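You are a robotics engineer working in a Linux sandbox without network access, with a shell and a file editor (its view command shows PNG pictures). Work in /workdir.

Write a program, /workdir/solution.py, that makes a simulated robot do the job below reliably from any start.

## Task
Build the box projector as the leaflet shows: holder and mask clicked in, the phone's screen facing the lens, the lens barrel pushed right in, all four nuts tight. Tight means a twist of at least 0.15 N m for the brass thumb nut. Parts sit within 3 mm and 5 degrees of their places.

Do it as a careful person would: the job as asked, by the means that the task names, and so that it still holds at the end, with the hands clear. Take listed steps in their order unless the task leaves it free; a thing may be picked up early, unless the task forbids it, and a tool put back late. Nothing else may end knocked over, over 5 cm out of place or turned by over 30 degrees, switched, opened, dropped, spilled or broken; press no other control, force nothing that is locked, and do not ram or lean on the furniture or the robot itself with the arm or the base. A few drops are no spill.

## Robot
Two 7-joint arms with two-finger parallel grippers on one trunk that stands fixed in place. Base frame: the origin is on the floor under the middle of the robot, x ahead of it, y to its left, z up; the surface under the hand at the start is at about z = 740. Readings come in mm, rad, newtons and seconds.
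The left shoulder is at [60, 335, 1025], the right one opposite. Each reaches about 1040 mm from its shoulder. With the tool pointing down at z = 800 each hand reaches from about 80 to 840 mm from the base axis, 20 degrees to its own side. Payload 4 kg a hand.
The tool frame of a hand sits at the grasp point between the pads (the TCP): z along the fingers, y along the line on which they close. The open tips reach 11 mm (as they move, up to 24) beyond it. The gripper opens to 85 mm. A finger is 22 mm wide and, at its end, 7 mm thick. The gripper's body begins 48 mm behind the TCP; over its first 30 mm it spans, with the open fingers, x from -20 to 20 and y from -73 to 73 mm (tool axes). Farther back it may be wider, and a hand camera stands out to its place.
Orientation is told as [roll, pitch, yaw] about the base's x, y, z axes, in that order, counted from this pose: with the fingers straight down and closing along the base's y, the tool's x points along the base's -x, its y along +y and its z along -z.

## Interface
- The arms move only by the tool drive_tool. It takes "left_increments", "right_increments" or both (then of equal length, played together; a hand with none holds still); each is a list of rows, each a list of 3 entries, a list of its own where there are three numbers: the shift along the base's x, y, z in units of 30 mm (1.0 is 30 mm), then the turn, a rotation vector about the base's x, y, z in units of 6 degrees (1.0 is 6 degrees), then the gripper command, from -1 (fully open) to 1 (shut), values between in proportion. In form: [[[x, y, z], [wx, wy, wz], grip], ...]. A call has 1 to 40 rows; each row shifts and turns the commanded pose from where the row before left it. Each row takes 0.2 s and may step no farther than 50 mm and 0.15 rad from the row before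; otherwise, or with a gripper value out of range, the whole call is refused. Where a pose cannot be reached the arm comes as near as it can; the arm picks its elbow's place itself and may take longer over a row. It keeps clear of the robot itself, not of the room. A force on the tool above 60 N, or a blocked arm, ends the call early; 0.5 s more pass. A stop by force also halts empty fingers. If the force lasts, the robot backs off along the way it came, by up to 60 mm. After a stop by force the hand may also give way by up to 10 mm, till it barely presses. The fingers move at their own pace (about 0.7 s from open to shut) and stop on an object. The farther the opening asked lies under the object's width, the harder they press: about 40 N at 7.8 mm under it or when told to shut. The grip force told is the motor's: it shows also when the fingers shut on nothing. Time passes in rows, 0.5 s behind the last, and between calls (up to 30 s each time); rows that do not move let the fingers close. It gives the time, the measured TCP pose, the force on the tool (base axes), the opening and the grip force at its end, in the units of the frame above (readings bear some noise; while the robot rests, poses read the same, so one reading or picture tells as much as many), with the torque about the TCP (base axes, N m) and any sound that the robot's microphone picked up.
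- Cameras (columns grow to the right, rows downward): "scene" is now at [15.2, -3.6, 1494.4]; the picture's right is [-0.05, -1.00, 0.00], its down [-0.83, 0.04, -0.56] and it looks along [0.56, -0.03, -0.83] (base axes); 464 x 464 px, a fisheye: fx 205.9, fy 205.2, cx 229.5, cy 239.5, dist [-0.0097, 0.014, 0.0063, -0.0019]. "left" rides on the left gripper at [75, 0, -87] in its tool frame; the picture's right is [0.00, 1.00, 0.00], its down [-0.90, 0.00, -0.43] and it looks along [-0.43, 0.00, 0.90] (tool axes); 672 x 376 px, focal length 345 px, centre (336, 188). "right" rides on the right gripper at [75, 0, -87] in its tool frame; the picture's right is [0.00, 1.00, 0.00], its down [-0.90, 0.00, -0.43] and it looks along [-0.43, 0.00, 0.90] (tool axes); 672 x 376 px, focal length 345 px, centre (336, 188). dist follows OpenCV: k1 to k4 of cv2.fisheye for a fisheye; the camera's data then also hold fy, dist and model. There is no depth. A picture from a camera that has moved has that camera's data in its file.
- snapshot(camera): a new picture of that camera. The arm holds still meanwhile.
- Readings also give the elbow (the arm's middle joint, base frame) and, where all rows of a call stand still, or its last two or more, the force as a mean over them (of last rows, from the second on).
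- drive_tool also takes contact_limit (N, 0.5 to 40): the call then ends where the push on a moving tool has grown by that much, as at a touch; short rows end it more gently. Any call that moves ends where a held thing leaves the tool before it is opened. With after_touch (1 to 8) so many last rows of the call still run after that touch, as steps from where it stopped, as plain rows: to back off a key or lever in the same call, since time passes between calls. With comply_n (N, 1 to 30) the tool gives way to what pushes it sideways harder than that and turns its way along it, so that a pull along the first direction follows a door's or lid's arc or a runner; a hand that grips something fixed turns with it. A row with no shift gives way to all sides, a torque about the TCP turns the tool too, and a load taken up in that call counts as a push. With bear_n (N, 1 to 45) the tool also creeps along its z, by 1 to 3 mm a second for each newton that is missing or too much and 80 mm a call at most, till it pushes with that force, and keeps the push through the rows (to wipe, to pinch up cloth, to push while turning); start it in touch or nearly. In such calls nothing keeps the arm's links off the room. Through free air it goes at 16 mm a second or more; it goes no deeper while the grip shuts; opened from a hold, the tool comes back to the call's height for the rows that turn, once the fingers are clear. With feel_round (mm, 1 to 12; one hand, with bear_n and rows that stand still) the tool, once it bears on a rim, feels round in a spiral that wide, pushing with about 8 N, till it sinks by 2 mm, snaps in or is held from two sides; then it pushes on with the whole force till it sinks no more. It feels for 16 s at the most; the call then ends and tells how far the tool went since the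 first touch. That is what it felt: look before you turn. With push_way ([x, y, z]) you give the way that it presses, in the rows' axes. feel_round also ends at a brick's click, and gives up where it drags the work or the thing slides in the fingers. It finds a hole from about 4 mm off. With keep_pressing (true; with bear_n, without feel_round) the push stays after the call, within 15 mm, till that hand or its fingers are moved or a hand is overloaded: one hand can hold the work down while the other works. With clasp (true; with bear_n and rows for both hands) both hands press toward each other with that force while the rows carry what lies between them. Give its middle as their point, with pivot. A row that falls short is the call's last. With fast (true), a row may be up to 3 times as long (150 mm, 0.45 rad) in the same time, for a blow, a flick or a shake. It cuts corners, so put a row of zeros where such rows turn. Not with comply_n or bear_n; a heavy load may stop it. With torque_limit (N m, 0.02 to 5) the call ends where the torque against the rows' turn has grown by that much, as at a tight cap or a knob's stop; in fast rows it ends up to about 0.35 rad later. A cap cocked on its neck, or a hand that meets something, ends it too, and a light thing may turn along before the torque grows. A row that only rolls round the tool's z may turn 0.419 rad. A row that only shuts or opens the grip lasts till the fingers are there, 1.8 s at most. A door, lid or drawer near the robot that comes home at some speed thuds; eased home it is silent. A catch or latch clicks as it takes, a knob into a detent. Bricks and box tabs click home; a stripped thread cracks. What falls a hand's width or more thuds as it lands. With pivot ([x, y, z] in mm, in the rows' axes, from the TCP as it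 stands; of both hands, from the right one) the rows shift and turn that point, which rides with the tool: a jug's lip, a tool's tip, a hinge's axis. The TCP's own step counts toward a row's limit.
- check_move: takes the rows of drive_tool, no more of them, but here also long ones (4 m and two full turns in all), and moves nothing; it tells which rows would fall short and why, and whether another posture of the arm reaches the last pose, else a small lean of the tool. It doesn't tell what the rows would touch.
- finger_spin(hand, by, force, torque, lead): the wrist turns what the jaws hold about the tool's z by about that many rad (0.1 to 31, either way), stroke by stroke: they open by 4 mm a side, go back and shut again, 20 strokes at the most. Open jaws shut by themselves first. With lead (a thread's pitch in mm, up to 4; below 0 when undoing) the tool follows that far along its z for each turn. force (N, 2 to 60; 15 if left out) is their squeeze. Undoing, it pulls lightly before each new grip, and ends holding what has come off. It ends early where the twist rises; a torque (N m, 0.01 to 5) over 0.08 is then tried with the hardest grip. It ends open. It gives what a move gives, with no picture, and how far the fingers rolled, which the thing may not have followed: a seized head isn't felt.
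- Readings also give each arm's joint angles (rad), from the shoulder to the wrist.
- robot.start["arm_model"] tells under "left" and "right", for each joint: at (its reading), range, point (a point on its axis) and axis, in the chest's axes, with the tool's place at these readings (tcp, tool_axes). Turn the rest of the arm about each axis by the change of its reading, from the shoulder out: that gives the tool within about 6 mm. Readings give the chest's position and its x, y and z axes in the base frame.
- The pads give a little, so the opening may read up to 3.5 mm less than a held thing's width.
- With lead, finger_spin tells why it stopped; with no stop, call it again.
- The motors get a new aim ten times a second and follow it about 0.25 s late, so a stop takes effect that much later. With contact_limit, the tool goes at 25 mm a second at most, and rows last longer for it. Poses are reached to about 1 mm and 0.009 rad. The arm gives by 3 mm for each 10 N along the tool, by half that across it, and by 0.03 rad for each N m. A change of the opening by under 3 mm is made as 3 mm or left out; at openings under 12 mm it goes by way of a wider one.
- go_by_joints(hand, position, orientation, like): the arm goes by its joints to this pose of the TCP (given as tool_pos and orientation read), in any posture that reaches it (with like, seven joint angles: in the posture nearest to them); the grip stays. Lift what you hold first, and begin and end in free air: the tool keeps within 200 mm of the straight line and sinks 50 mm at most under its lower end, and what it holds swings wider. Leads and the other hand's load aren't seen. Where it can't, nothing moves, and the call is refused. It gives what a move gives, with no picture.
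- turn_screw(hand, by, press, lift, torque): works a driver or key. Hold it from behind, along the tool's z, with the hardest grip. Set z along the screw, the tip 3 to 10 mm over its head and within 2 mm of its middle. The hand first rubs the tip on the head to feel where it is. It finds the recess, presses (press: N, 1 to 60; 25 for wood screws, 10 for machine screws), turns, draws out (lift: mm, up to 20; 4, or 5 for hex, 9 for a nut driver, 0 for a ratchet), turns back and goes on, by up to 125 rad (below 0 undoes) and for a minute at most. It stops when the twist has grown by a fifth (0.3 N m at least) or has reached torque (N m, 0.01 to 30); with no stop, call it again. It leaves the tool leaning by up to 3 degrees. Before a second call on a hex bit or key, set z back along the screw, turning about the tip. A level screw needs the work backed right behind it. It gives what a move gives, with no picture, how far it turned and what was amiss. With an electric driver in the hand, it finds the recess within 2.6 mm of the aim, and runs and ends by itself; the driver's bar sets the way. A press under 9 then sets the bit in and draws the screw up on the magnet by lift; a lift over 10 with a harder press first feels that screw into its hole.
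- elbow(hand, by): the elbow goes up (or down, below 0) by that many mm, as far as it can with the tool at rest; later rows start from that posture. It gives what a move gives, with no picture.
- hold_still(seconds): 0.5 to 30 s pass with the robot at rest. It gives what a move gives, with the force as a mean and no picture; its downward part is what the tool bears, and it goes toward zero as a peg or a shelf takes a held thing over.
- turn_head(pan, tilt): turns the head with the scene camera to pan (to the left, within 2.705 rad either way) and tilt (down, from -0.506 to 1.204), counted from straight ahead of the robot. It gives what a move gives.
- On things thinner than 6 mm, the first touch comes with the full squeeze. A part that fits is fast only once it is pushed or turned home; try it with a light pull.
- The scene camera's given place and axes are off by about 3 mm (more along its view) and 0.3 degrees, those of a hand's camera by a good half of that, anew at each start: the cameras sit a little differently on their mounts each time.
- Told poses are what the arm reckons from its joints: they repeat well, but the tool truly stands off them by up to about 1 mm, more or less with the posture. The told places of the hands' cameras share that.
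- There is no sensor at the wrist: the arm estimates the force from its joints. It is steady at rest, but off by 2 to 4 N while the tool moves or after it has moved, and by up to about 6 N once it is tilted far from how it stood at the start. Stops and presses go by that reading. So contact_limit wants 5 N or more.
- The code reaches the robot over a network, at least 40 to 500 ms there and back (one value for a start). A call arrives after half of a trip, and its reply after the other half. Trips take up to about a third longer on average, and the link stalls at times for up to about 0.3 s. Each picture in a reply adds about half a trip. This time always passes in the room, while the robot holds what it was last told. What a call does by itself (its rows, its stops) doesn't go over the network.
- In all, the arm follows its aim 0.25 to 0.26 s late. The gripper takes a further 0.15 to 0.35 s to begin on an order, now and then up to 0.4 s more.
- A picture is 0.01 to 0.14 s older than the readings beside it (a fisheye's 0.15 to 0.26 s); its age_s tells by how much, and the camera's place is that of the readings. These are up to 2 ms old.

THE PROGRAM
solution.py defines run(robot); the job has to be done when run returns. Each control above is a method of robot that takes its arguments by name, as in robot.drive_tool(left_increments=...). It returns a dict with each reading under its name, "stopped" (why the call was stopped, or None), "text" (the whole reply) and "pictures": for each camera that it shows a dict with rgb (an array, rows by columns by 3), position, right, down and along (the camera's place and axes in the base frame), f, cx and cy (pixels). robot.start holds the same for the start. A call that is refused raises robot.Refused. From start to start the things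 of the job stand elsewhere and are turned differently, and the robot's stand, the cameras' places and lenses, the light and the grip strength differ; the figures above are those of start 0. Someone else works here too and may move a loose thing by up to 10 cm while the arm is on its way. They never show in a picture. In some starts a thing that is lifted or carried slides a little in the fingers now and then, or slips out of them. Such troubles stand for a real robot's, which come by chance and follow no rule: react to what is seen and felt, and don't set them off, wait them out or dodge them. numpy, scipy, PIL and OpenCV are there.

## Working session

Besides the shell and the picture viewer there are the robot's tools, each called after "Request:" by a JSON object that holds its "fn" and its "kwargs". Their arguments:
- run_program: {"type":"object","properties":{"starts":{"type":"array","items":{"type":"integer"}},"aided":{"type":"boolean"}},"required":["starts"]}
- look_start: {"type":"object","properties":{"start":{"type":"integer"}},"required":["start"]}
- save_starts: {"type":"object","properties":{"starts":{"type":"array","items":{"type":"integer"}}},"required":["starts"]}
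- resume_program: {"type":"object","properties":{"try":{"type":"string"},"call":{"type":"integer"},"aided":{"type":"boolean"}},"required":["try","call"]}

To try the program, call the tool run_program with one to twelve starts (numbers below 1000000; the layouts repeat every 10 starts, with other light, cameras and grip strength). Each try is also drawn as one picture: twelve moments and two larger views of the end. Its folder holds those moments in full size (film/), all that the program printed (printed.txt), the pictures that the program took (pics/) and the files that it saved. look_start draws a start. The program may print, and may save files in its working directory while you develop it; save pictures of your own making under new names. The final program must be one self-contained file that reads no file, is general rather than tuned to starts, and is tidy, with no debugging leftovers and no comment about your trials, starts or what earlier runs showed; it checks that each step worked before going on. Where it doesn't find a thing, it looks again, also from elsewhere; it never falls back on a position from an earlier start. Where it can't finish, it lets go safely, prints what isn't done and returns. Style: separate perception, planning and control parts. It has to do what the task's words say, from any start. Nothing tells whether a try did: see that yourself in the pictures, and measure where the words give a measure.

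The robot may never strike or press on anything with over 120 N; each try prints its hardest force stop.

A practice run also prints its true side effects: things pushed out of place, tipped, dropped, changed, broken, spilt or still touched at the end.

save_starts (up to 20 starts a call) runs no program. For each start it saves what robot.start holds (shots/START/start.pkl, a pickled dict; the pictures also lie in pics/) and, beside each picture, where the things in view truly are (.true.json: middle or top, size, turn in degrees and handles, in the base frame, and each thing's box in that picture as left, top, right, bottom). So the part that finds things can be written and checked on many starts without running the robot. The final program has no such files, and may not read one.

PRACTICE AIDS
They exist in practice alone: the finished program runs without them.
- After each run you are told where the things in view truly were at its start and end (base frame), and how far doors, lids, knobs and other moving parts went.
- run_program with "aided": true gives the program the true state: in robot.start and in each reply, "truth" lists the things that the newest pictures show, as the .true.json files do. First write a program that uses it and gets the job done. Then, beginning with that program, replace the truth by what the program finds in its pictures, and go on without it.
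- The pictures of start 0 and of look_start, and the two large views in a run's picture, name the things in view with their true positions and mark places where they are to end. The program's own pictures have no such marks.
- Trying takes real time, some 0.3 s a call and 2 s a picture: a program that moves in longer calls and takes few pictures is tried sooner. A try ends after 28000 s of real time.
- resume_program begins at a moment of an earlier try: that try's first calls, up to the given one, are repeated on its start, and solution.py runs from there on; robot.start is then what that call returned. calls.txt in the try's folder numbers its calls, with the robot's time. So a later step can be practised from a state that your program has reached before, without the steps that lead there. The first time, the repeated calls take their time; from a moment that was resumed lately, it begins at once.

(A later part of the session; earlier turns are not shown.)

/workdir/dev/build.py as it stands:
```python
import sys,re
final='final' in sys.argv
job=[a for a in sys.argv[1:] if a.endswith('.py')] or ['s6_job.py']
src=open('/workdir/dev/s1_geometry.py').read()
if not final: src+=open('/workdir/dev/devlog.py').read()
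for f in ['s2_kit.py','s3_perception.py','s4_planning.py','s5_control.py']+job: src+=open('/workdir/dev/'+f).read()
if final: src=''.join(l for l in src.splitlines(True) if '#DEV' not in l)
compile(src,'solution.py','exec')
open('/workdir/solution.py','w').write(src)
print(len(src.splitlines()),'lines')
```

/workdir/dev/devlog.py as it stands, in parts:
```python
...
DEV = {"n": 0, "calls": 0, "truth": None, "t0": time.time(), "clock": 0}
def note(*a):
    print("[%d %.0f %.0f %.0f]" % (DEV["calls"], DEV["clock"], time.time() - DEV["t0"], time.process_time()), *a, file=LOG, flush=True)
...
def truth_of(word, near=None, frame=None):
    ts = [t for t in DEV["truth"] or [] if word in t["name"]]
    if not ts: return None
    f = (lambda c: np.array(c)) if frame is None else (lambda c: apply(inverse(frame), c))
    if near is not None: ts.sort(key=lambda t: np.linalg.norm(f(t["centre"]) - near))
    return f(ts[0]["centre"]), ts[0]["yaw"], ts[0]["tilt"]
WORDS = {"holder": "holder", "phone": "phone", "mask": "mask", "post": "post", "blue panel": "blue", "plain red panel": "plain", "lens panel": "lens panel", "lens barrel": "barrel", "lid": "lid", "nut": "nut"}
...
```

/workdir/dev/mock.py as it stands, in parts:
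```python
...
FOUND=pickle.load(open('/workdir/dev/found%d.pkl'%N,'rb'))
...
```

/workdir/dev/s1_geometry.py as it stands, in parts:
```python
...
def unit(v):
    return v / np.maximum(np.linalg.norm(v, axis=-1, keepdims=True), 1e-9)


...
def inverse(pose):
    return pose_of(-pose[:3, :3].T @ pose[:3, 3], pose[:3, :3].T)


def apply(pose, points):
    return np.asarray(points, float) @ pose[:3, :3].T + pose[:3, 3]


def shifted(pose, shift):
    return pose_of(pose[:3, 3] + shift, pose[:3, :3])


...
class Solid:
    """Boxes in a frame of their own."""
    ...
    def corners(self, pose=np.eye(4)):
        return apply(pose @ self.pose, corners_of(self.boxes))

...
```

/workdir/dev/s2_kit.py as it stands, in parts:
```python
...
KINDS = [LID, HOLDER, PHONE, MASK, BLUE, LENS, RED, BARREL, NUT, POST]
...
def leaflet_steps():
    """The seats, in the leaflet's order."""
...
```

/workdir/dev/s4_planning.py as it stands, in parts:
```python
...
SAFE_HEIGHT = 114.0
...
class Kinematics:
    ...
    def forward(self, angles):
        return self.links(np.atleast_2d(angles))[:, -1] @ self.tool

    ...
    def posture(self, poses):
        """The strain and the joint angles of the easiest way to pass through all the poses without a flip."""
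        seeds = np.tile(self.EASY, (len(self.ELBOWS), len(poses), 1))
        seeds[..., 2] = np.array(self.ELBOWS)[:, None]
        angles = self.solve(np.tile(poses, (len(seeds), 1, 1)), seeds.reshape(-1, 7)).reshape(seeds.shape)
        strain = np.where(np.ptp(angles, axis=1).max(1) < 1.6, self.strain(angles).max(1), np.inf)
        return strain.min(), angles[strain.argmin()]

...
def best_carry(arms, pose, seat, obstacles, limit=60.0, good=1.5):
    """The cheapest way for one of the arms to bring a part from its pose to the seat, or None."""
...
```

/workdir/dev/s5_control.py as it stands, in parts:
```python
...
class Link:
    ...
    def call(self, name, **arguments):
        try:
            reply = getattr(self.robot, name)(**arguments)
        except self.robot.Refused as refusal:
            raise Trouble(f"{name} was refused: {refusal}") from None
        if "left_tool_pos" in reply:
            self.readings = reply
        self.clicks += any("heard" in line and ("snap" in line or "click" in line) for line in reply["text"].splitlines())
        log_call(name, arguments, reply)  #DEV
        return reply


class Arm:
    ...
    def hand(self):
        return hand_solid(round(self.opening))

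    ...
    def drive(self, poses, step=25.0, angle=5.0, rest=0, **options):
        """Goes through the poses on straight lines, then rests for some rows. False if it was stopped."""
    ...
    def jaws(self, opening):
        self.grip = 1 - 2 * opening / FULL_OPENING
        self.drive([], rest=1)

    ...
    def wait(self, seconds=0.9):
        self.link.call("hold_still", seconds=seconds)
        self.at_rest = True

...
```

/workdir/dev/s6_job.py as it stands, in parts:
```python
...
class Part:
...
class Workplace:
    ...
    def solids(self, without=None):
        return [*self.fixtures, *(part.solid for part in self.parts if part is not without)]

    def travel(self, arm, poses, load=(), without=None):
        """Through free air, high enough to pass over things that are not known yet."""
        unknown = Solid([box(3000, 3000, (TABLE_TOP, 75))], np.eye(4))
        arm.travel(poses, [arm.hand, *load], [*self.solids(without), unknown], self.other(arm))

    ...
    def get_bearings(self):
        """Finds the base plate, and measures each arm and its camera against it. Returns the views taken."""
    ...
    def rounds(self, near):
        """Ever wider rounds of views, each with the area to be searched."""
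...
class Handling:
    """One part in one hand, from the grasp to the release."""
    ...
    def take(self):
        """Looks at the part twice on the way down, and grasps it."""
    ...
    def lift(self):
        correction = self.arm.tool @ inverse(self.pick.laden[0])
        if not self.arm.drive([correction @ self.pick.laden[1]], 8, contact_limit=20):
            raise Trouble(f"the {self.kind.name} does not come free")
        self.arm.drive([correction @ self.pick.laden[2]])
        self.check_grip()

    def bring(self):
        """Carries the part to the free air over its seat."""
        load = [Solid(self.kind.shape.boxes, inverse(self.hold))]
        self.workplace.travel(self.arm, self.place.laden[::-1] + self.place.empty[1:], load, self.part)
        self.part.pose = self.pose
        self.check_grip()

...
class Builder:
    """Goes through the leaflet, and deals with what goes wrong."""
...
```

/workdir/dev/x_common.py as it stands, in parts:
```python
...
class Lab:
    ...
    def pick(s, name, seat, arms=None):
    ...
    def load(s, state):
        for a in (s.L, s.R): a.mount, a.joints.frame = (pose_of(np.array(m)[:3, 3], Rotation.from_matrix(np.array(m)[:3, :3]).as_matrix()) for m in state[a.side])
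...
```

View /workdir/pics/v.png

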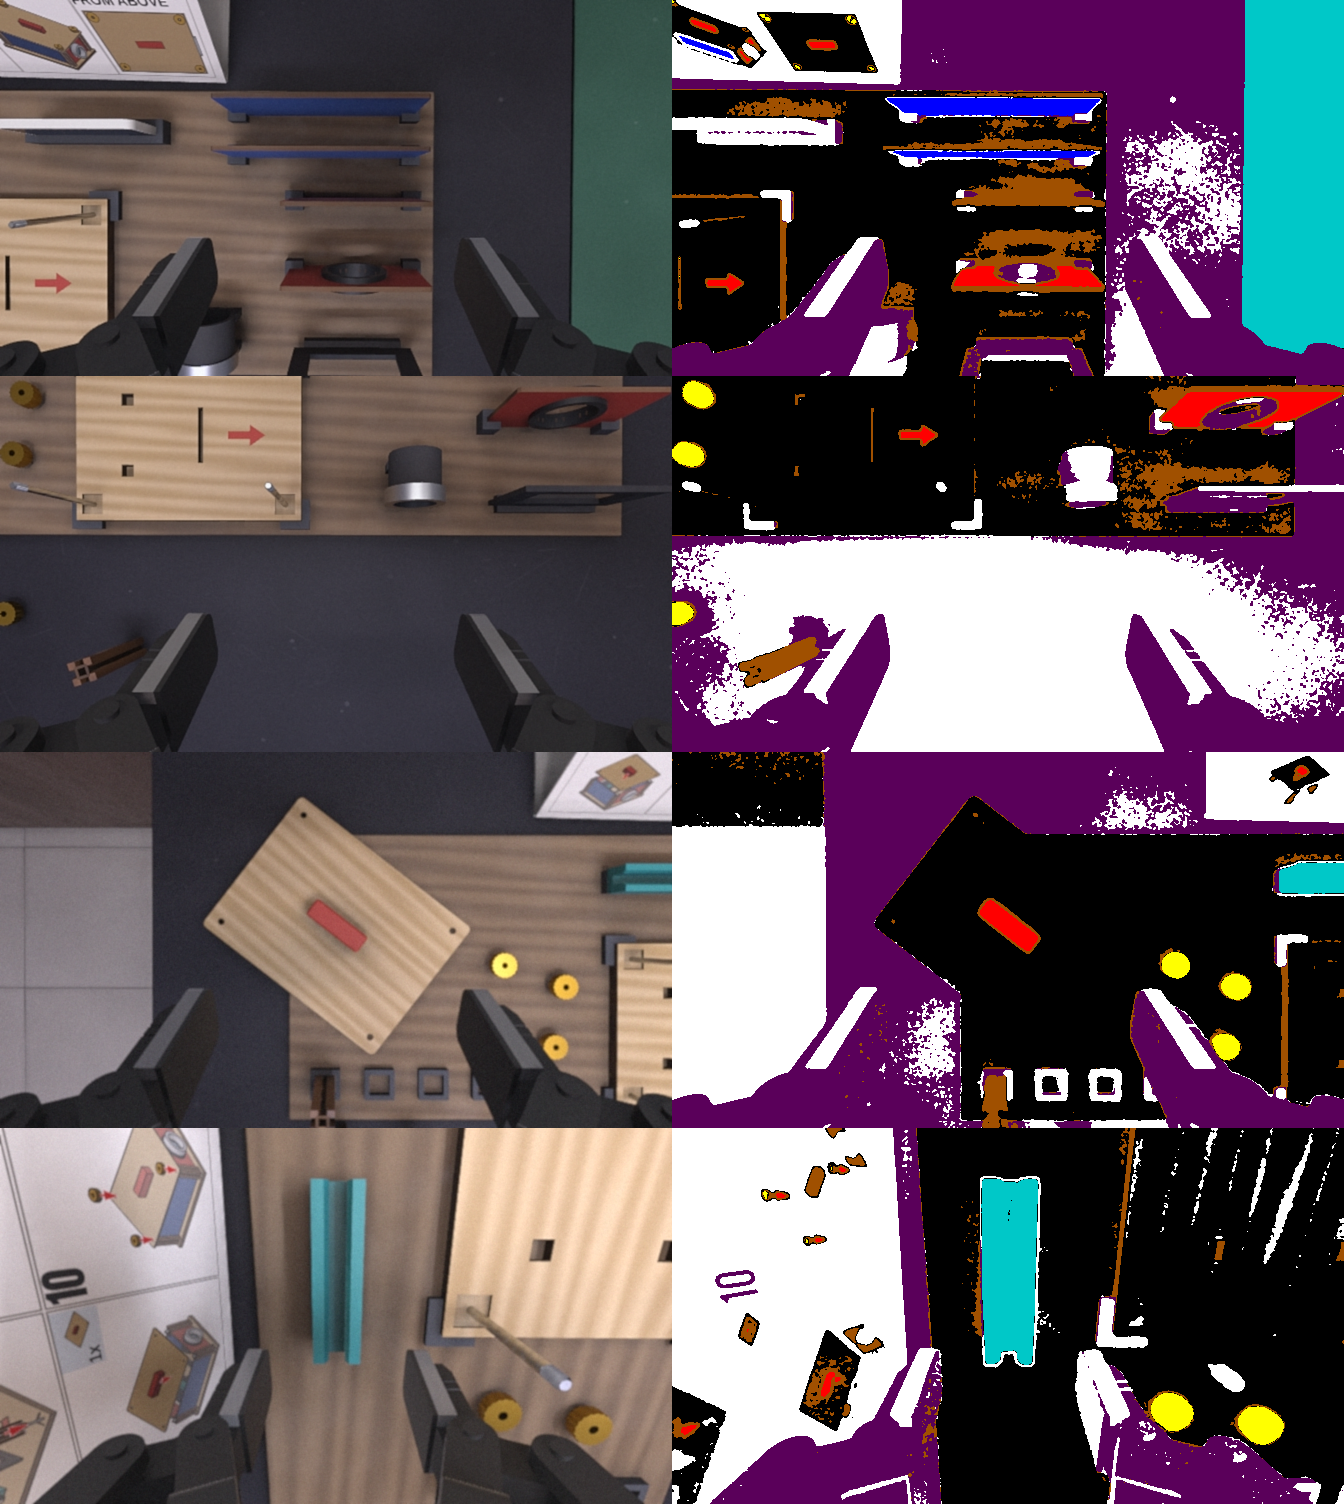

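```bash
cd /workdir/dev; cat mock.py | head -80; cat x3.py | head -30; cat ed.py
```

```text
"""kinematic dry run: catches python errors and reach problems"""
import sys,pickle,os,copy,numpy as np
os.makedirs('/tmp/mock',exist_ok=True); os.chdir('/tmp/mock')
G={'__name__':'sol'}; import types; m=types.ModuleType('sol'); sys.modules['sol']=m; G=m.__dict__
exec(compile(open('/workdir/solution.py').read(),'solution.py','exec'),G)
from scipy.spatial.transform import Rotation
class Robot:
    class Refused(Exception): pass
    def __init__(s,n):
        s.start=pickle.load(open(f'/workdir/shots/{n}/start.pkl','rb')); s.r=dict(s.start); s.r['text']=''
        s.T={k:m.pose_of(s.r[k+'_tool_pos'],Rotation.from_euler('xyz',s.r[k+'_orientation']).as_matrix()@m.TOOL_DOWN) for k in ('left','right')}
        s.mt={k:m.inverse(s.T[k])@m.pose_of(s.start['pictures'][k]['position'],m.camera_axes(s.start['pictures'][k])) for k in s.T}
        s.k={k:m.Kinematics(s.start['arm_model'][k],m.pose_of(s.r['chest position'],np.transpose(s.r['chest axes'])),s.T[k].copy()) for k in s.T}
    def out(s,dt):
        s.r=dict(s.r); s.r['clock']+=dt
        for k,T in s.T.items():
            s.r[k+'_tool_pos']=T[:3,3].round(1).tolist(); s.r[k+'_orientation']=Rotation.from_matrix(T[:3,:3]@m.TOOL_DOWN).as_euler('xyz').tolist()
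        return s.r
    def drive_tool(s,**a):
        for k in s.T:
            rows=a.get(k+'_increments') or []
            for d,w,g in rows:
                assert np.linalg.norm(d)*30<=50 and np.linalg.norm(w)*6<=8.6 and -1<=g<=1
                s.T[k]=m.nudged(s.T[k],np.r_[np.array(d)*30,np.array(w)*6]); s.r[k+'_opening']=(1-g)*42.5
            if rows:
                n=len(rows); q=s.k[k].solve(s.T[k][None],np.array([s.r[k+'_joint angles']]))[0]
                if np.isnan(q).any(): print('UNREACHABLE ROW',k,s.T[k][:3,3])
                else: s.r[k+'_joint angles']=q.tolist()
        return s.out(n*.2+.5)
    def go_by_joints(s,hand,position,orientation,like):
        s.r=dict(s.r,stopped=None,text='')
        s.T[hand]=m.pose_of(position,Rotation.from_euler('xyz',orientation).as_matrix()@m.TOOL_DOWN); s.r[hand+'_joint angles']=like; return s.out(4)
    def hold_still(s,seconds): return s.out(seconds)
    def finger_spin(s,**a): return s.out(5)
    def snapshot(s,camera):
        p=dict(s.start['pictures'][camera]); C=s.T[camera]@s.mt[camera]; p.update(position=C[:3,3],right=C[:3,0],down=C[:3,1],along=C[:3,2],rgb=p['rgb']*0)
        return dict(text='',stopped=None,pictures={camera:p})
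N=int(sys.argv[1]) if len(sys.argv)>1 else 0
BASES={0:(560,55),1:(610,155),2:(560,-45),3:(610,105),4:(560,55),5:(610,155),6:(610,5),7:(610,55),8:(610,155),9:(560,5)}
FOUND=pickle.load(open('/workdir/dev/found%d.pkl'%N,'rb'))
m.calibrate=lambda vs:(vs[0].mount,np.eye(4))
m.find_base=lambda v,h:m.pose_of((*BASES[N],761),m.turn(m.Z,-90))
m.refine=lambda shape,pose,*a,**k:m.Fit(pose,.9,200,None)
m.locate=m.refine
m.colour_share=lambda *a:1
m.wood_colour=lambda v:m.USUAL_WOOD
m.detect=lambda kind,wanted,*a:[p for k,p in FOUND if k==kind.name][:wanted]
m.log_view=lambda *a:None
CUR={}
oi=m.Handling.__init__
def ni(s,*a): oi(s,*a); CUR['h']=s
m.Handling.__init__=ni
od=Robot.drive_tool
def nd(s,**a):
    r=od(s,**a); h=CUR.get('h'); r['stopped']=None; r['text']=''
    if h and h.arm.side+'_increments' in a:
        k=h.arm.side
        if a[k+'_increments'][-1][2]==1:
            r[k+'_opening']=h.grasp.width
            if h.held and 'contact_limit' in a:
                T=m.inverse(h.arm.joints.frame)@s.T[k]@m.inverse(h.hold); d=(T-h.place.pose)[:3,3]; z=d@h.seat.way-h.seat.thread
                if z<0 and np.linalg.norm(d)<30:
                    s.T[k]=m.shifted(s.T[k],-z*h.arm.joints.frame[:3,:3]@h.seat.way); r=s.out(0); r['stopped']='contact'; r['text']='heard: snap' if h.seat.snap else ''
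    return r
Robot.drive_tool=nd
def fs(s,**a):
    r=s.out(50); r['stopped']='the twist at the wrist rose to the torque asked for'; r['fingers rolled']=.3; r[a['hand']+'_opening']=37; return r
Robot.finger_spin=fs
m.run(Robot(N)); print('dry run ok',m.DEV['calls'],'calls',round(m.DEV['clock']),'s')
def run(robot):
    lab, steps = resumed(robot, dict(holder=0, phone=1, mask=2, p0=3, p1=4, p2=5, p3=6, b0=7, b1=8, lens=9))
    a = lab.pick("red", steps[10], [lab.R])
    a.move(lab.at((0, 0, 83))); lab.sight("plain")
    a.move(lab.at((0, 0, 79)), step=5)
    a.feel(lab.at((0, 0, 8)), 10, 5); lab.where("feel1")
    a.feel(lab.at((0, 0, -6)), 10, 2); lab.where("feel2")
    lab.release("plain")
    a = lab.pick("barrel", steps[11], [lab.R])
    a.move(lab.at((44, 0, 0))); lab.sight("barrel")
    probe(lab, [(2.5, 0), (1.5, 0), (0, 2.5), (0, 1.5), (0, -1.5), (0, 0)], 34, 5, X)
    a.move(lab.at((37, 0, 0)), step=5)
    push(lab, 34, (4, 10, 16, 22, 28, 32, 36, 40, 44, 48), X)
    a.move(shifted(a.tool, 0 * X)); lab.where("back"); lab.sight("barrel")
    lab.release("barrel")
    a = lab.pick("lid", steps[12], [lab.L])
    a.move(lab.at((0, 0, 18))); lab.sight("lid")
    probe(lab, [(2.5, 0), (1.5, 0), (0, 1.5)], 10, 4)
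    a.move(lab.at((0, 0, 13)), step=5)
    a.feel(lab.at((0, 0, -5)), 10, 2); lab.where("feel2")
    lab.release("lid"); lab.save()
    for n, k, offs in (("n0", 16, [(2, 0), (1.3, 0), (0, 1.3), (0, 0)]), ("n2", 14, [])):
        a = lab.pick(n, steps[k], [lab.L])
        a.move(lab.at((0, 0, 13))); lab.sight("nut")
        probe(lab, offs, 6, 4)
        a.move(lab.at((0, 0, 9)), step=5)
        a.feel(lab.at((0, 0, -3)), 6, 1); lab.where("feel2")
        a.look(); note(truth_of("nut", lab.goal[:3, 3], TB))
        for i in range(3):
            r = lab.link.call("finger_spin", hand="left", by=31, force=15, torque=.3, lead=1.0); lab.where("spin")
def sub(f,a,b,n=1):
    s=open('/workdir/dev/'+f).read(); assert a in s,(f,a); open('/workdir/dev/'+f,'w').write(s.replace(a,b,n))
def cut(f,start,end,new):
    s=open('/workdir/dev/'+f).read(); a=s.index(start); b=s.index(end,a) if end else len(s); open('/workdir/dev/'+f,'w').write(s[:a]+new+s[b:])
```

```bash
cd /workdir/dev; mkdir -p old/c5; cp s?_*.py old/c5/; python - <<'E'
import pickle,numpy as np
F={};S={}
for n in range(10):
    F[n]=[(k,np.round(p,3).tolist()) for k,p in pickle.load(open(f'found{n}.pkl','rb'))]
    S[n]=pickle.load(open(f'/workdir/shots/{n}/start.pkl','rb'))['left_tool_pos']
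    print(n,[k for k,_ in F[n]],S[n])
open('x4.py','w').write('FOUND=%r\nSTARTS=%r\n'%(F,{k:list(map(float,v)) for k,v in S.items()})+'''
def run(robot):
    n = min(STARTS, key=lambda n: np.linalg.norm(np.array(STARTS[n]) - robot.start["left_tool_pos"]))
    rng = np.random.default_rng(n)
    b = Builder(robot); w = b.workplace
    w.get_bearings()
    w.parts = [Part(k, np.array(p)) for name, p in FOUND[n] for k in KINDS if k.name == name and not k.racks]
    w.parts += [Part(k, r) for k in KINDS for r in k.racks]
    steps = leaflet_steps()
    right = [steps[i] for i in rng.permutation([1, 2, 7, 9, 10, 11])[:4]]
    left = [steps[i] for i in (0 if n % 2 else 12, 3 + n % 4, 13 + n % 4)]
    for seat in [right[0], left[2], right[1], left[1], right[2], left[0], right[3]]:
        try:
            arms = [a.joints for a in w.arms]
            opts = [(p, best_carry(arms, p.pose, seat, w.solids(p))) for p in w.parts if p.kind is seat.kind]
            part, carry = [o for o in opts if o[1]][0]
            h = Handling(w, part, carry); arm = h.arm
            try: h.take()
            except Gone as t:
                if "otherwise" not in str(t): raise
                h = Handling(w, part, best_carry(arms, part.pose, seat, w.solids(part))); arm = h.arm; h.take()
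            h.lift()
            u = rng.random(); how = "lift" if u < .25 else "transit" if u < .8 else "hover"
            if how == "lift":
                arm.drive([shifted(arm.tool, -rng.uniform(5, 35) * Z)])
            elif how == "hover":
                h.bring()
            else:
                end = arm.joints.posture(np.array(h.place.laden[::-1]))[1][0]
                u = rng.uniform(.15, .9)
                pose = arm.joints.forward(arm.angles + u * (end - arm.angles))[0]
                low = min(apply(pose @ inverse(h.hold), seat.kind.shape.corners)[:, 2].min(), arm.hand.corners(pose)[:, 2].min())
                pose = shifted(pose, max(SAFE_HEIGHT - low, 0) * Z)
                w.travel(arm, [pose], [Solid(seat.kind.shape.boxes, inverse(h.hold))], part)
            near = h.pose[:3, 3]
            arm.grip = 1 - 2 * min(h.grasp.width + 8, 85) / 85
            way = unit((h.place.pose - h.pick.pose)[:3, 3] * (1, 1, 0))
            arm.drive([shifted(arm.tool, 60 * way + 10 * Z)] if how == "transit" else [], 12, rest=3)
            w.parts.remove(part)
            arm.wait(1.5)
            first = DEV["n"]
            views, area = next(w.rounds(near + (30 * way if how == "transit" else 0)))
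            note("DROP", seat.kind.name, how, near, "views", first, DEV["n"], "truth", truth_of(WORDS[seat.kind.name], near, arm.joints.frame))
            pickle.dump(dict(kind=seat.kind.name, how=how, near=near, views=list(range(first, DEV["n"])), area=area, parts=[(p.kind.name, p.pose) for p in w.parts]), open("drop%03d.pkl" % first, "wb"))
        except (Trouble, IndexError) as t:
            note("TROUBLE", seat.kind.name, repr(t))
            for a in w.arms: a.wait(); a.aim = a.told; a.jaws(min(a.opening + 10, 85))
    note("END")
''')
E
python build.py s6_job.py x4.py; timeout 300 python mock.py 0 | tail -3; grep -E 'DROP|TROUBLE' /tmp/mock/log.txt
```

```text
0 ['phone', 'mask', 'blue panel', 'blue panel', 'plain red panel', 'lens panel', 'lens barrel', 'lid', 'holder', 'nut', 'nut', 'nut', 'nut', 'post', 'post', 'post', 'post'] [439.4, 135.2, 1047.6]
1 ['phone', 'mask', 'blue panel', 'blue panel', 'plain red panel', 'lens panel', 'lens barrel', 'lid', 'holder', 'nut', 'nut', 'nut', 'nut', 'post', 'post', 'post', 'post'] [447.3, 309.0, 1041.6]
2 ['phone', 'mask', 'blue panel', 'blue panel', 'plain red panel', 'lens panel', 'lens barrel', 'lid', 'holder', 'nut', 'nut', 'nut', 'nut', 'post', 'post', 'post', 'post'] [447.1, 107.5, 1070.0]
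3 ['phone', 'mask', 'blue panel', 'blue panel', 'plain red panel', 'lens panel', 'lens barrel', 'lid', 'holder', 'nut', 'nut', 'nut', 'nut', 'post', 'post', 'post', 'post'] [492.1, 231.0, 1043.9]
4 ['phone', 'mask', 'blue panel', 'blue panel', 'plain red panel', 'lens panel', 'lens barrel', 'lid', 'holder', 'nut', 'nut', 'nut', 'nut', 'post', 'post', 'post', 'post'] [508.3, 192.4, 1009.0]
5 ['phone', 'mask', 'blue panel', 'blue panel', 'plain red panel', 'lens panel', 'lens barrel', 'lid', 'holder', 'nut', 'nut', 'nut', 'nut', 'post', 'post', 'post', 'post'] [407.4, 212.3, 1095.9]
6 ['phone', 'mask', 'blue panel', 'blue panel', 'plain red panel', 'lens panel', 'lens barrel', 'lid', 'holder', 'nut', 'nut', 'nut', 'nut', 'post', 'post', 'post', 'post'] [444.6, 117.7, 1037.0]
7 ['phone', 'mask', 'blue panel', 'blue panel', 'plain red panel', 'lens panel', 'lens barrel', 'lid', 'holder', 'nut', 'nut', 'nut', 'nut', 'post', 'post', 'post', 'post'] [515.7, 171.3, 1017.5]
8 ['phone', 'mask', 'blue panel', 'blue panel', 'plain red panel', 'lens panel', 'lens barrel', 'lid', 'holder', 'nut', 'nut', 'nut', 'nut', 'post', 'post', 'post', 'post'] [483.5, 248.0, 1067.9]
9 ['phone', 'mask', 'blue panel', 'blue panel', 'plain red panel', 'lens panel', 'lens barrel', 'lid', 'holder', 'nut', 'nut', 'nut', 'nut', 'post', 'post', 'post', 'post'] [442.8, 124.2, 1086.8]
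2034 lines
dry run ok 257 calls 399 s
[66 111 0 1] DROP lens panel hover [ 98.   0. 152.] views 0 0 truth None
[99 165 2 3] DROP nut hover [ 97.97  69.95 121.05] views 0 0 truth None
[130 211 3 4] DROP blue panel transit [ 99.26 109.59 152.7 ] views 0 0 truth None
[161 258 3 4] DROP post transit [ 59.79  33.38 154.1 ] views 0 0 truth None
[192 304 4 4] DROP lens barrel hover [143.    0.  141.5] views 0 0 truth None
[225 352 4 5] DROP lid lift [-323.75  101.99   95.61] views 0 0 truth None
[257 399 4 5] DROP plain red panel lift [365.   86.  125.1] views 0 0 truth None
```

Request:
{"fn": "run_program", "kwargs": {"starts": [0,1,2,3,4,5,6,7,8,9], "aided": true}}

```text
start 0: the program ran to its end; ended at 606 s after 257 calls; force stops 0; side effects: none; picture: runs/017_start0/film.png
truly, at the start (base frame, mm): white phone middle [715.0, -50.0, 778.0], turned 180.0 degrees; grooved corner post middle [394.0, 454.0, 750.0], turned -84.0 degrees; grooved corner post middle [410.0, 411.0, 780.0], turned 63.0 degrees; grooved corner post middle [539.0, 504.0, 789.0], turned 108.0 degrees; grooved corner post middle [342.0, 140.0, 780.0], turned 80.0 degrees; long blue panel middle [736.0, -280.0, 787.0], turned -90.0 degrees; long blue panel middle [692.0, -280.0, 787.0], turned -90.0 degrees; plain red panel middle [646.0, -310.0, 787.0], turned -90.0 degrees; red lens panel middle [575.0, -310.0, 787.0], turned -90.0 degrees; lens barrel middle [511.0, -170.0, 782.0], turned -90.0 degrees; projector lid middle [662.0, 377.0, 761.0], turned -90.0 degrees; teal phone holder middle [710.0, 130.0, 765.0], turned 0.0 degrees; black light mask middle [492.0, -310.0, 790.0], turned 0.0 degrees; brass thumb nut middle [480.0, 266.0, 756.0], turned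 -54.0 degrees; brass thumb nut middle [526.0, 323.0, 756.0], turned 13.0 degrees; brass thumb nut middle [645.0, 204.0, 756.0], turned -167.0 degrees
truly, at the end (base frame, mm): white phone middle [715.0, -50.0, 778.0], turned -180.0 degrees; grooved corner post middle [394.0, 454.0, 750.0], turned -84.0 degrees; grooved corner post middle [410.0, 411.0, 780.0], turned 63.0 degrees; grooved corner post middle [539.0, 504.0, 789.0], turned 108.0 degrees; grooved corner post middle [607.0, -15.0, 801.0], turned 11.0 degrees; long blue panel middle [736.0, -280.0, 787.0], turned -90.0 degrees; long blue panel middle [669.0, -37.0, 787.0], turned -90.0 degrees; plain red panel middle [646.0, -310.0, 787.0], turned -90.0 degrees; red lens panel middle [558.0, -43.0, 799.0], turned 179.0 degrees; lens barrel middle [559.0, -80.0, 779.0], turned 2.0 degrees; projector lid middle [662.0, 376.0, 761.0], turned -90.0 degrees; teal phone holder middle [710.0, 130.0, 765.0], turned 0.0 degrees; black light mask middle [492.0, -310.0, 790.0], turned 0.0 degrees; brass thumb nut middle [480.0, 266.0, 756.0], turned -54.0 degrees; brass thumb nut middle [526.0, 323.0, 756.0], turned 13.0 degrees; brass thumb nut middle [688.0, 233.0, 756.0], turned 107.0 degrees

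start 1: the program ran to its end; ended at 508 s after 243 calls; force stops 0; side effects: none; picture: runs/017_start1/film.png
truly, at the start (base frame, mm): white phone middle [765.0, 50.0, 778.0], turned 180.0 degrees; grooved corner post middle [550.0, 567.0, 789.0], turned -90.0 degrees; grooved corner post middle [461.0, 605.0, 780.0], turned -41.0 degrees; grooved corner post middle [495.0, 485.0, 780.0], turned 18.0 degrees; grooved corner post middle [624.0, 398.0, 789.0], turned -28.0 degrees; long blue panel middle [786.0, -180.0, 787.0], turned -90.0 degrees; long blue panel middle [742.0, -180.0, 787.0], turned -90.0 degrees; plain red panel middle [696.0, -210.0, 787.0], turned -90.0 degrees; red lens panel middle [625.0, -210.0, 787.0], turned -90.0 degrees; lens barrel middle [561.0, -70.0, 782.0], turned -90.0 degrees; projector lid middle [676.0, 544.0, 761.0], turned -88.0 degrees; teal phone holder middle [766.0, 186.0, 765.0], turned -23.0 degrees; black light mask middle [542.0, -210.0, 790.0], turned 0.0 degrees; brass thumb nut middle [495.0, 333.0, 747.0], turned -166.0 degrees; brass thumb nut middle [594.0, 347.0, 756.0], turned -100.0 degrees; brass thumb nut middle [644.0, 333.0, 756.0], turned -141.0 degrees
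truly, at the end (base frame, mm): white phone middle [564.0, 230.0, 790.0], turned -47.0 degrees; grooved corner post middle [550.0, 567.0, 789.0], turned -90.0 degrees; grooved corner post middle [461.0, 605.0, 780.0], turned -41.0 degrees; grooved corner post middle [495.0, 485.0, 780.0], turned 18.0 degrees; grooved corner post middle [697.0, 358.0, 759.0], turned -61.0 degrees; long blue panel middle [786.0, -180.0, 787.0], turned -90.0 degrees; long blue panel middle [742.0, -180.0, 787.0], turned -90.0 degrees; plain red panel middle [696.0, -209.0, 787.0], turned -90.0 degrees; red lens panel middle [625.0, -210.0, 787.0], turned -90.0 degrees; lens barrel middle [561.0, -70.0, 782.0], turned -90.0 degrees; projector lid middle [676.0, 544.0, 761.0], turned -88.0 degrees; teal phone holder middle [672.0, 222.0, 776.0], turned -47.0 degrees; black light mask middle [614.0, -84.0, 789.0], turned -32.0 degrees; brass thumb nut middle [495.0, 333.0, 747.0], turned -166.0 degrees; brass thumb nut middle [650.0, 299.0, 756.0], turned -93.0 degrees; brass thumb nut middle [644.0, 333.0, 756.0], turned -141.0 degrees

start 2: the program ran to its end; ended at 490 s after 239 calls; force stops 0; side effects: none; picture: runs/017_start2/film.png
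truly, at the start (base frame, mm): white phone middle [715.0, -150.0, 778.0], turned 179.0 degrees; grooved corner post middle [418.0, 366.0, 780.0], turned 141.0 degrees; grooved corner post middle [444.0, 320.0, 780.0], turned -57.0 degrees; grooved corner post middle [423.0, 251.0, 780.0], turned 14.0 degrees; grooved corner post middle [406.0, 137.0, 750.0], turned -101.0 degrees; long blue panel middle [736.0, -380.0, 787.0], turned -90.0 degrees; long blue panel middle [692.0, -380.0, 787.0], turned -90.0 degrees; plain red panel middle [646.0, -410.0, 787.0], turned -90.0 degrees; red lens panel middle [575.0, -410.0, 787.0], turned -90.0 degrees; lens barrel middle [511.0, -270.0, 782.0], turned -90.0 degrees; projector lid middle [662.0, 277.0, 761.0], turned -90.0 degrees; teal phone holder middle [710.0, 30.0, 765.0], turned 0.0 degrees; black light mask middle [492.0, -410.0, 790.0], turned 0.0 degrees; brass thumb nut middle [358.0, 115.0, 747.0], turned -133.0 degrees; brass thumb nut middle [546.0, 123.0, 756.0], turned -90.0 degrees; brass thumb nut middle [602.0, 123.0, 756.0], turned -90.0 degrees
truly, at the end (base frame, mm): white phone middle [715.0, -150.0, 778.0], turned 179.0 degrees; grooved corner post middle [418.0, 366.0, 780.0], turned 141.0 degrees; grooved corner post middle [444.0, 320.0, 780.0], turned -57.0 degrees; grooved corner post middle [540.0, -37.0, 771.0], turned -1.0 degrees; grooved corner post middle [406.0, 137.0, 750.0], turned -101.0 degrees; long blue panel middle [738.0, -380.0, 787.0], turned -90.0 degrees; long blue panel middle [714.0, -380.0, 794.0], turned -90.0 degrees; plain red panel middle [648.0, -410.0, 787.0], turned -90.0 degrees; red lens panel middle [609.0, -410.0, 776.0], turned -90.0 degrees; lens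 barrel middle [482.0, -269.0, 777.0], turned -92.0 degrees; projector lid middle [633.0, 120.0, 820.0], turned -89.0 degrees; teal phone holder middle [710.0, 30.0, 765.0], turned 0.0 degrees; black light mask middle [492.0, -410.0, 790.0], turned 0.0 degrees; brass thumb nut middle [546.0, 123.0, 756.0], turned -90.0 degrees; projector parts board middle [610.0, -45.0, 754.0], turned -90.0 degrees; projector base middle [560.0, -45.0, 798.0], turned -90.0 degrees

start 3: the program ran to its end; ended at 513 s after 256 calls; force stops 0; side effects: none; picture: runs/017_start3/film.png
truly, at the start (base frame, mm): white phone middle [765.0, 0.0, 778.0], turned 180.0 degrees; grooved corner post middle [550.0, 517.0, 789.0], turned -90.0 degrees; grooved corner post middle [491.0, 502.0, 780.0], turned 16.0 degrees; grooved corner post middle [481.0, 423.0, 780.0], turned -157.0 degrees; grooved corner post middle [388.0, 170.0, 780.0], turned -162.0 degrees; long blue panel middle [786.0, -230.0, 787.0], turned -90.0 degrees; long blue panel middle [742.0, -230.0, 787.0], turned -90.0 degrees; plain red panel middle [696.0, -260.0, 787.0], turned -90.0 degrees; red lens panel middle [625.0, -260.0, 787.0], turned -90.0 degrees; lens barrel middle [561.0, -120.0, 782.0], turned -90.0 degrees; projector lid middle [714.0, 505.0, 761.0], turned 52.0 degrees; teal phone holder middle [760.0, 180.0, 765.0], turned 0.0 degrees; black light mask middle [542.0, -260.0, 790.0], turned 0.0 degrees; brass thumb nut middle [427.0, 301.0, 747.0], turned 139.0 degrees; brass thumb nut middle [591.0, 283.0, 756.0], turned -147.0 degrees; brass thumb nut middle [652.0, 273.0, 756.0], turned -90.0 degrees
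truly, at the end (base frame, mm): white phone middle [765.0, 0.0, 778.0], turned -180.0 degrees; grooved corner post middle [550.0, 517.0, 789.0], turned -90.0 degrees; grooved corner post middle [491.0, 502.0, 780.0], turned 16.0 degrees; grooved corner post middle [481.0, 423.0, 780.0], turned -157.0 degrees; grooved corner post middle [388.0, 169.0, 780.0], turned -169.0 degrees; long blue panel middle [786.0, -230.0, 787.0], turned -90.0 degrees; long blue panel middle [742.0, -156.0, 801.0], turned -91.0 degrees; plain red panel middle [687.0, -41.0, 787.0], turned -133.0 degrees; red lens panel middle [625.0, -260.0, 787.0], turned -90.0 degrees; lens barrel middle [513.0, -115.0, 774.0], turned -88.0 degrees; projector lid middle [714.0, 505.0, 761.0], turned 52.0 degrees; teal phone holder middle [606.0, 132.0, 774.0], turned 126.0 degrees; black light mask middle [620.0, 39.0, 763.0], turned -12.0 degrees; brass thumb nut middle [556.0, 261.0, 756.0], turned 136.0 degrees; brass thumb nut middle [652.0, 273.0, 756.0], turned -90.0 degrees; brass thumb nut middle [674.0, 335.0, 756.0], turned 90.0 degrees

start 4: the program ran to its end; ended at 567 s after 247 calls; force stops 0; side effects: none; picture: runs/017_start4/film.png
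truly, at the start (base frame, mm): white phone middle [715.0, -50.0, 778.0], turned 179.0 degrees; grooved corner post middle [414.0, 498.0, 780.0], turned -14.0 degrees; grooved corner post middle [402.0, 378.0, 750.0], turned 103.0 degrees; grooved corner post middle [441.0, 398.0, 780.0], turned -78.0 degrees; grooved corner post middle [329.0, 266.0, 780.0], turned 111.0 degrees; long blue panel middle [736.0, -280.0, 787.0], turned -90.0 degrees; long blue panel middle [692.0, -280.0, 787.0], turned -90.0 degrees; plain red panel middle [646.0, -310.0, 787.0], turned -90.0 degrees; red lens panel middle [575.0, -310.0, 787.0], turned -90.0 degrees; lens barrel middle [511.0, -170.0, 782.0], turned -90.0 degrees; projector lid middle [662.0, 377.0, 761.0], turned -90.0 degrees; teal phone holder middle [741.0, 91.0, 764.0], turned 1.0 degrees; black light mask middle [492.0, -310.0, 790.0], turned 0.0 degrees; brass thumb nut middle [452.0, 261.0, 751.0], turned 116.0 degrees; brass thumb nut middle [525.0, 268.0, 756.0], turned -23.0 degrees; brass thumb nut middle [602.0, 223.0, 756.0], turned -90.0 degrees
truly, at the end (base frame, mm): white phone middle [660.0, 68.0, 764.0], turned -114.0 degrees; grooved corner post middle [694.0, 225.0, 759.0], turned -75.0 degrees; grooved corner post middle [402.0, 378.0, 750.0], turned 103.0 degrees; grooved corner post middle [441.0, 398.0, 780.0], turned -78.0 degrees; grooved corner post middle [329.0, 266.0, 780.0], turned 111.0 degrees; long blue panel middle [736.0, -280.0, 787.0], turned -90.0 degrees; long blue panel middle [694.0, -277.0, 795.0], turned -90.0 degrees; plain red panel middle [646.0, -310.0, 787.0], turned -90.0 degrees; red lens panel middle [575.0, -310.0, 787.0], turned -90.0 degrees; lens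 barrel middle [566.0, -74.0, 780.0], turned -9.0 degrees; projector lid middle [673.0, 405.0, 761.0], turned -90.0 degrees; teal phone holder middle [743.0, 92.0, 764.0], turned -2.0 degrees; black light mask middle [601.0, -186.0, 760.0], turned -129.0 degrees; brass thumb nut middle [602.0, 223.0, 756.0], turned -90.0 degrees; brass thumb nut middle [630.0, -43.0, 854.0], turned -153.0 degrees; projector base middle [560.0, 55.0, 798.0], turned -90.0 degrees

start 5: the program ran to its end; ended at 584 s after 265 calls; force stops 0; side effects: none; picture: runs/017_start5/film.png
truly, at the start (base frame, mm): white phone middle [765.0, 50.0, 778.0], turned 180.0 degrees; grooved corner post middle [463.0, 477.0, 780.0], turned 153.0 degrees; grooved corner post middle [550.0, 511.0, 789.0], turned -90.0 degrees; grooved corner post middle [473.0, 574.0, 780.0], turned -176.0 degrees; grooved corner post middle [602.0, 422.0, 789.0], turned 154.0 degrees; long blue panel middle [786.0, -180.0, 787.0], turned -90.0 degrees; long blue panel middle [742.0, -180.0, 787.0], turned -90.0 degrees; plain red panel middle [696.0, -210.0, 787.0], turned -90.0 degrees; red lens panel middle [625.0, -210.0, 787.0], turned -90.0 degrees; lens barrel middle [561.0, -70.0, 782.0], turned -90.0 degrees; projector lid middle [712.0, 477.0, 761.0], turned -90.0 degrees; teal phone holder middle [781.0, 303.0, 765.0], turned -3.0 degrees; black light mask middle [542.0, -210.0, 790.0], turned 0.0 degrees; brass thumb nut middle [501.0, 374.0, 751.0], turned 158.0 degrees; brass thumb nut middle [575.0, 335.0, 756.0], turned 126.0 degrees; brass thumb nut middle [652.0, 323.0, 756.0], turned -90.0 degrees
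truly, at the end (base frame, mm): white phone middle [765.0, 50.0, 778.0], turned -180.0 degrees; grooved corner post middle [463.0, 477.0, 780.0], turned 153.0 degrees; grooved corner post middle [550.0, 511.0, 789.0], turned -90.0 degrees; grooved corner post middle [579.0, 482.0, 789.0], turned -178.0 degrees; grooved corner post middle [602.0, 422.0, 789.0], turned 154.0 degrees; long blue panel middle [786.0, -180.0, 787.0], turned -90.0 degrees; long blue panel middle [619.0, 171.0, 763.0], turned -111.0 degrees; plain red panel middle [696.0, -210.0, 787.0], turned -90.0 degrees; red lens panel middle [610.0, 58.0, 799.0], turned 180.0 degrees; lens barrel middle [561.0, -70.0, 782.0], turned -90.0 degrees; projector lid middle [712.0, 477.0, 761.0], turned -90.0 degrees; teal phone holder middle [608.0, 213.0, 778.0], turned -103.0 degrees; black light mask middle [542.0, -210.0, 790.0], turned 0.0 degrees; brass thumb nut middle [501.0, 374.0, 751.0], turned 158.0 degrees; brass thumb nut middle [575.0, 335.0, 756.0], turned 126.0 degrees; brass thumb nut middle [652.0, 323.0, 756.0], turned -90.0 degrees

start 6: the program ran to its end; ended at 432 s after 215 calls; force stops 0; side effects: none; picture: runs/017_start6/film.png
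truly, at the start (base frame, mm): white phone middle [765.0, -100.0, 778.0], turned 179.0 degrees; grooved corner post middle [450.0, 401.0, 750.0], turned 101.0 degrees; grooved corner post middle [601.0, 296.0, 789.0], turned -32.0 degrees; grooved corner post middle [462.0, 289.0, 780.0], turned 83.0 degrees; grooved corner post middle [405.0, 164.0, 780.0], turned 143.0 degrees; long blue panel middle [786.0, -330.0, 787.0], turned -90.0 degrees; long blue panel middle [742.0, -330.0, 787.0], turned -90.0 degrees; plain red panel middle [696.0, -360.0, 787.0], turned -90.0 degrees; red lens panel middle [625.0, -360.0, 787.0], turned -90.0 degrees; lens barrel middle [561.0, -220.0, 782.0], turned -90.0 degrees; projector lid middle [712.0, 327.0, 761.0], turned -90.0 degrees; teal phone holder middle [760.0, 80.0, 765.0], turned 0.0 degrees; black light mask middle [542.0, -360.0, 790.0], turned 0.0 degrees; brass thumb nut middle [464.0, 132.0, 747.0], turned -155.0 degrees; brass thumb nut middle [584.0, 212.0, 756.0], turned -54.0 degrees; brass thumb nut middle [652.0, 173.0, 756.0], turned -90.0 degrees
truly, at the end (base frame, mm): white phone middle [766.0, -100.0, 778.0], turned 180.0 degrees; grooved corner post middle [450.0, 401.0, 750.0], turned 101.0 degrees; grooved corner post middle [602.0, 297.0, 789.0], turned -32.0 degrees; grooved corner post middle [462.0, 289.0, 780.0], turned 83.0 degrees; grooved corner post middle [405.0, 164.0, 780.0], turned 143.0 degrees; long blue panel middle [786.0, -330.0, 787.0], turned -90.0 degrees; long blue panel middle [734.0, -103.0, 776.0], turned -90.0 degrees; plain red panel middle [696.0, -360.0, 787.0], turned -90.0 degrees; red lens panel middle [625.0, -360.0, 787.0], turned -90.0 degrees; lens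 barrel middle [507.0, -221.0, 774.0], turned -87.0 degrees; projector lid middle [611.0, 5.0, 784.0], turned -90.0 degrees; teal phone holder middle [760.0, 80.0, 765.0], turned 0.0 degrees; black light mask middle [542.0, -360.0, 790.0], turned 0.0 degrees; brass thumb nut middle [702.0, 165.0, 756.0], turned 87.0 degrees; projector base middle [610.0, 5.0, 798.0], turned -90.0 degrees; projector parts board middle [660.0, 5.0, 754.0], turned -90.0 degrees

start 7: the program ran to its end; ended at 617 s after 252 calls; force stops 0; side effects: none; picture: runs/017_start7/film.png
truly, at the start (base frame, mm): white phone middle [765.0, -50.0, 778.0], turned 180.0 degrees; grooved corner post middle [599.0, 494.0, 789.0], turned 28.0 degrees; grooved corner post middle [493.0, 413.0, 780.0], turned 140.0 degrees; grooved corner post middle [452.0, 388.0, 750.0], turned 69.0 degrees; grooved corner post middle [577.0, 235.0, 789.0], turned -111.0 degrees; long blue panel middle [786.0, -280.0, 787.0], turned -90.0 degrees; long blue panel middle [742.0, -280.0, 787.0], turned -90.0 degrees; plain red panel middle [696.0, -310.0, 787.0], turned -90.0 degrees; red lens panel middle [625.0, -310.0, 787.0], turned -90.0 degrees; lens barrel middle [561.0, -170.0, 782.0], turned -90.0 degrees; projector lid middle [712.0, 377.0, 761.0], turned -90.0 degrees; teal phone holder middle [760.0, 130.0, 765.0], turned 0.0 degrees; black light mask middle [542.0, -310.0, 790.0], turned 0.0 degrees; brass thumb nut middle [450.0, 265.0, 747.0], turned -102.0 degrees; brass thumb nut middle [591.0, 305.0, 756.0], turned 147.0 degrees; brass thumb nut middle [633.0, 201.0, 756.0], turned 140.0 degrees
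truly, at the end (base frame, mm): white phone middle [466.0, 37.0, 755.0], turned -121.0 degrees; grooved corner post middle [599.0, 494.0, 789.0], turned 28.0 degrees; grooved corner post middle [546.0, 227.0, 759.0], turned 5.0 degrees; grooved corner post middle [452.0, 388.0, 750.0], turned 69.0 degrees; grooved corner post middle [571.0, 301.0, 767.0], turned -172.0 degrees; long blue panel middle [786.0, -280.0, 787.0], turned -90.0 degrees; long blue panel middle [746.0, -282.0, 767.0], turned -90.0 degrees; plain red panel middle [712.0, -84.0, 764.0], turned -132.0 degrees; red lens panel middle [625.0, -310.0, 787.0], turned -90.0 degrees; lens barrel middle [523.0, -171.0, 777.0], turned -86.0 degrees; projector lid middle [712.0, 377.0, 761.0], turned -90.0 degrees; teal phone holder middle [685.0, 97.0, 772.0], turned 44.0 degrees; black light mask middle [542.0, -310.0, 790.0], turned 0.0 degrees; brass thumb nut middle [591.0, 305.0, 756.0], turned 147.0 degrees; brass thumb nut middle [572.0, 254.0, 756.0], turned 131.0 degrees; brass thumb nut middle [708.0, 223.0, 756.0], turned -90.0 degrees

start 8: the program ran to its end; ended at 521 s after 259 calls; force stops 0; side effects: none; picture: runs/017_start8/film.png
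truly, at the start (base frame, mm): white phone middle [765.0, 50.0, 778.0], turned 180.0 degrees; grooved corner post middle [461.0, 459.0, 780.0], turned 14.0 degrees; grooved corner post middle [591.0, 525.0, 789.0], turned 54.0 degrees; grooved corner post middle [591.0, 573.0, 789.0], turned -173.0 degrees; grooved corner post middle [454.0, 415.0, 750.0], turned 94.0 degrees; long blue panel middle [786.0, -180.0, 787.0], turned -90.0 degrees; long blue panel middle [742.0, -180.0, 787.0], turned -90.0 degrees; plain red panel middle [696.0, -210.0, 787.0], turned -90.0 degrees; red lens panel middle [625.0, -210.0, 787.0], turned -90.0 degrees; lens barrel middle [561.0, -70.0, 782.0], turned -90.0 degrees; projector lid middle [712.0, 477.0, 761.0], turned -90.0 degrees; teal phone holder middle [804.0, 264.0, 762.0], turned -169.0 degrees; black light mask middle [542.0, -210.0, 790.0], turned 0.0 degrees; brass thumb nut middle [393.0, 288.0, 747.0], turned 151.0 degrees; brass thumb nut middle [590.0, 355.0, 756.0], turned 81.0 degrees; brass thumb nut middle [647.0, 310.0, 756.0], turned -45.0 degrees
truly, at the end (base frame, mm): white phone middle [642.0, 241.0, 765.0], turned -125.0 degrees; grooved corner post middle [461.0, 459.0, 780.0], turned 14.0 degrees; grooved corner post middle [695.0, 319.0, 759.0], turned -164.0 degrees; grooved corner post middle [591.0, 573.0, 789.0], turned -173.0 degrees; grooved corner post middle [454.0, 415.0, 750.0], turned 94.0 degrees; long blue panel middle [786.0, -180.0, 787.0], turned -90.0 degrees; long blue panel middle [742.0, -180.0, 787.0], turned -90.0 degrees; plain red panel middle [696.0, -210.0, 787.0], turned -90.0 degrees; red lens panel middle [630.0, -91.0, 761.0], turned -117.0 degrees; lens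 barrel middle [601.0, -5.0, 773.0], turned -65.0 degrees; projector lid middle [713.0, 478.0, 761.0], turned -91.0 degrees; teal phone holder middle [804.0, 264.0, 762.0], turned -174.0 degrees; black light mask middle [654.0, -109.0, 768.0], turned -173.0 degrees; brass thumb nut middle [661.0, 181.0, 772.0], turned 63.0 degrees; brass thumb nut middle [647.0, 310.0, 756.0], turned -45.0 degrees; brass thumb nut middle [716.0, 334.0, 756.0], turned -139.0 degrees

start 9: the program ran to its end; ended at 582 s after 264 calls; force stops 0; side effects: none; picture: runs/017_start9/film.png
truly, at the start (base frame, mm): white phone middle [715.0, -100.0, 778.0], turned 180.0 degrees; grooved corner post middle [418.0, 288.0, 780.0], turned -50.0 degrees; grooved corner post middle [429.0, 398.0, 780.0], turned 88.0 degrees; grooved corner post middle [420.0, 346.0, 780.0], turned -34.0 degrees; grooved corner post middle [391.0, 149.0, 780.0], turned 68.0 degrees; long blue panel middle [736.0, -330.0, 787.0], turned -90.0 degrees; long blue panel middle [692.0, -330.0, 787.0], turned -90.0 degrees; plain red panel middle [646.0, -360.0, 787.0], turned -90.0 degrees; red lens panel middle [575.0, -360.0, 787.0], turned -90.0 degrees; lens barrel middle [511.0, -220.0, 782.0], turned -90.0 degrees; projector lid middle [653.0, 417.0, 761.0], turned -90.0 degrees; teal phone holder middle [710.0, 80.0, 765.0], turned 0.0 degrees; black light mask middle [492.0, -360.0, 790.0], turned 0.0 degrees; brass thumb nut middle [371.0, 238.0, 747.0], turned -101.0 degrees; brass thumb nut middle [546.0, 173.0, 756.0], turned -90.0 degrees; brass thumb nut middle [602.0, 173.0, 756.0], turned -90.0 degrees
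truly, at the end (base frame, mm): white phone middle [715.0, -100.0, 778.0], turned -180.0 degrees; grooved corner post middle [418.0, 288.0, 780.0], turned -50.0 degrees; grooved corner post middle [429.0, 398.0, 780.0], turned 88.0 degrees; grooved corner post middle [630.0, 103.0, 801.0], turned -4.0 degrees; grooved corner post middle [391.0, 149.0, 780.0], turned 68.0 degrees; long blue panel middle [738.0, -330.0, 787.0], turned -90.0 degrees; long blue panel middle [714.0, -330.0, 794.0], turned -90.0 degrees; plain red panel middle [609.0, -360.0, 767.0], turned -90.0 degrees; red lens panel middle [578.0, -159.0, 758.0], turned 167.0 degrees; lens barrel middle [562.0, -112.0, 788.0], turned -2.0 degrees; projector lid middle [653.0, 417.0, 761.0], turned -90.0 degrees; teal phone holder middle [659.0, 42.0, 770.0], turned 0.0 degrees; black light mask middle [492.0, -360.0, 790.0], turned 0.0 degrees; brass thumb nut middle [672.0, 109.0, 756.0], turned 169.0 degrees; brass thumb nut middle [546.0, 173.0, 756.0], turned -90.0 degrees; brass thumb nut middle [602.0, 173.0, 756.0], turned -90.0 degrees
```

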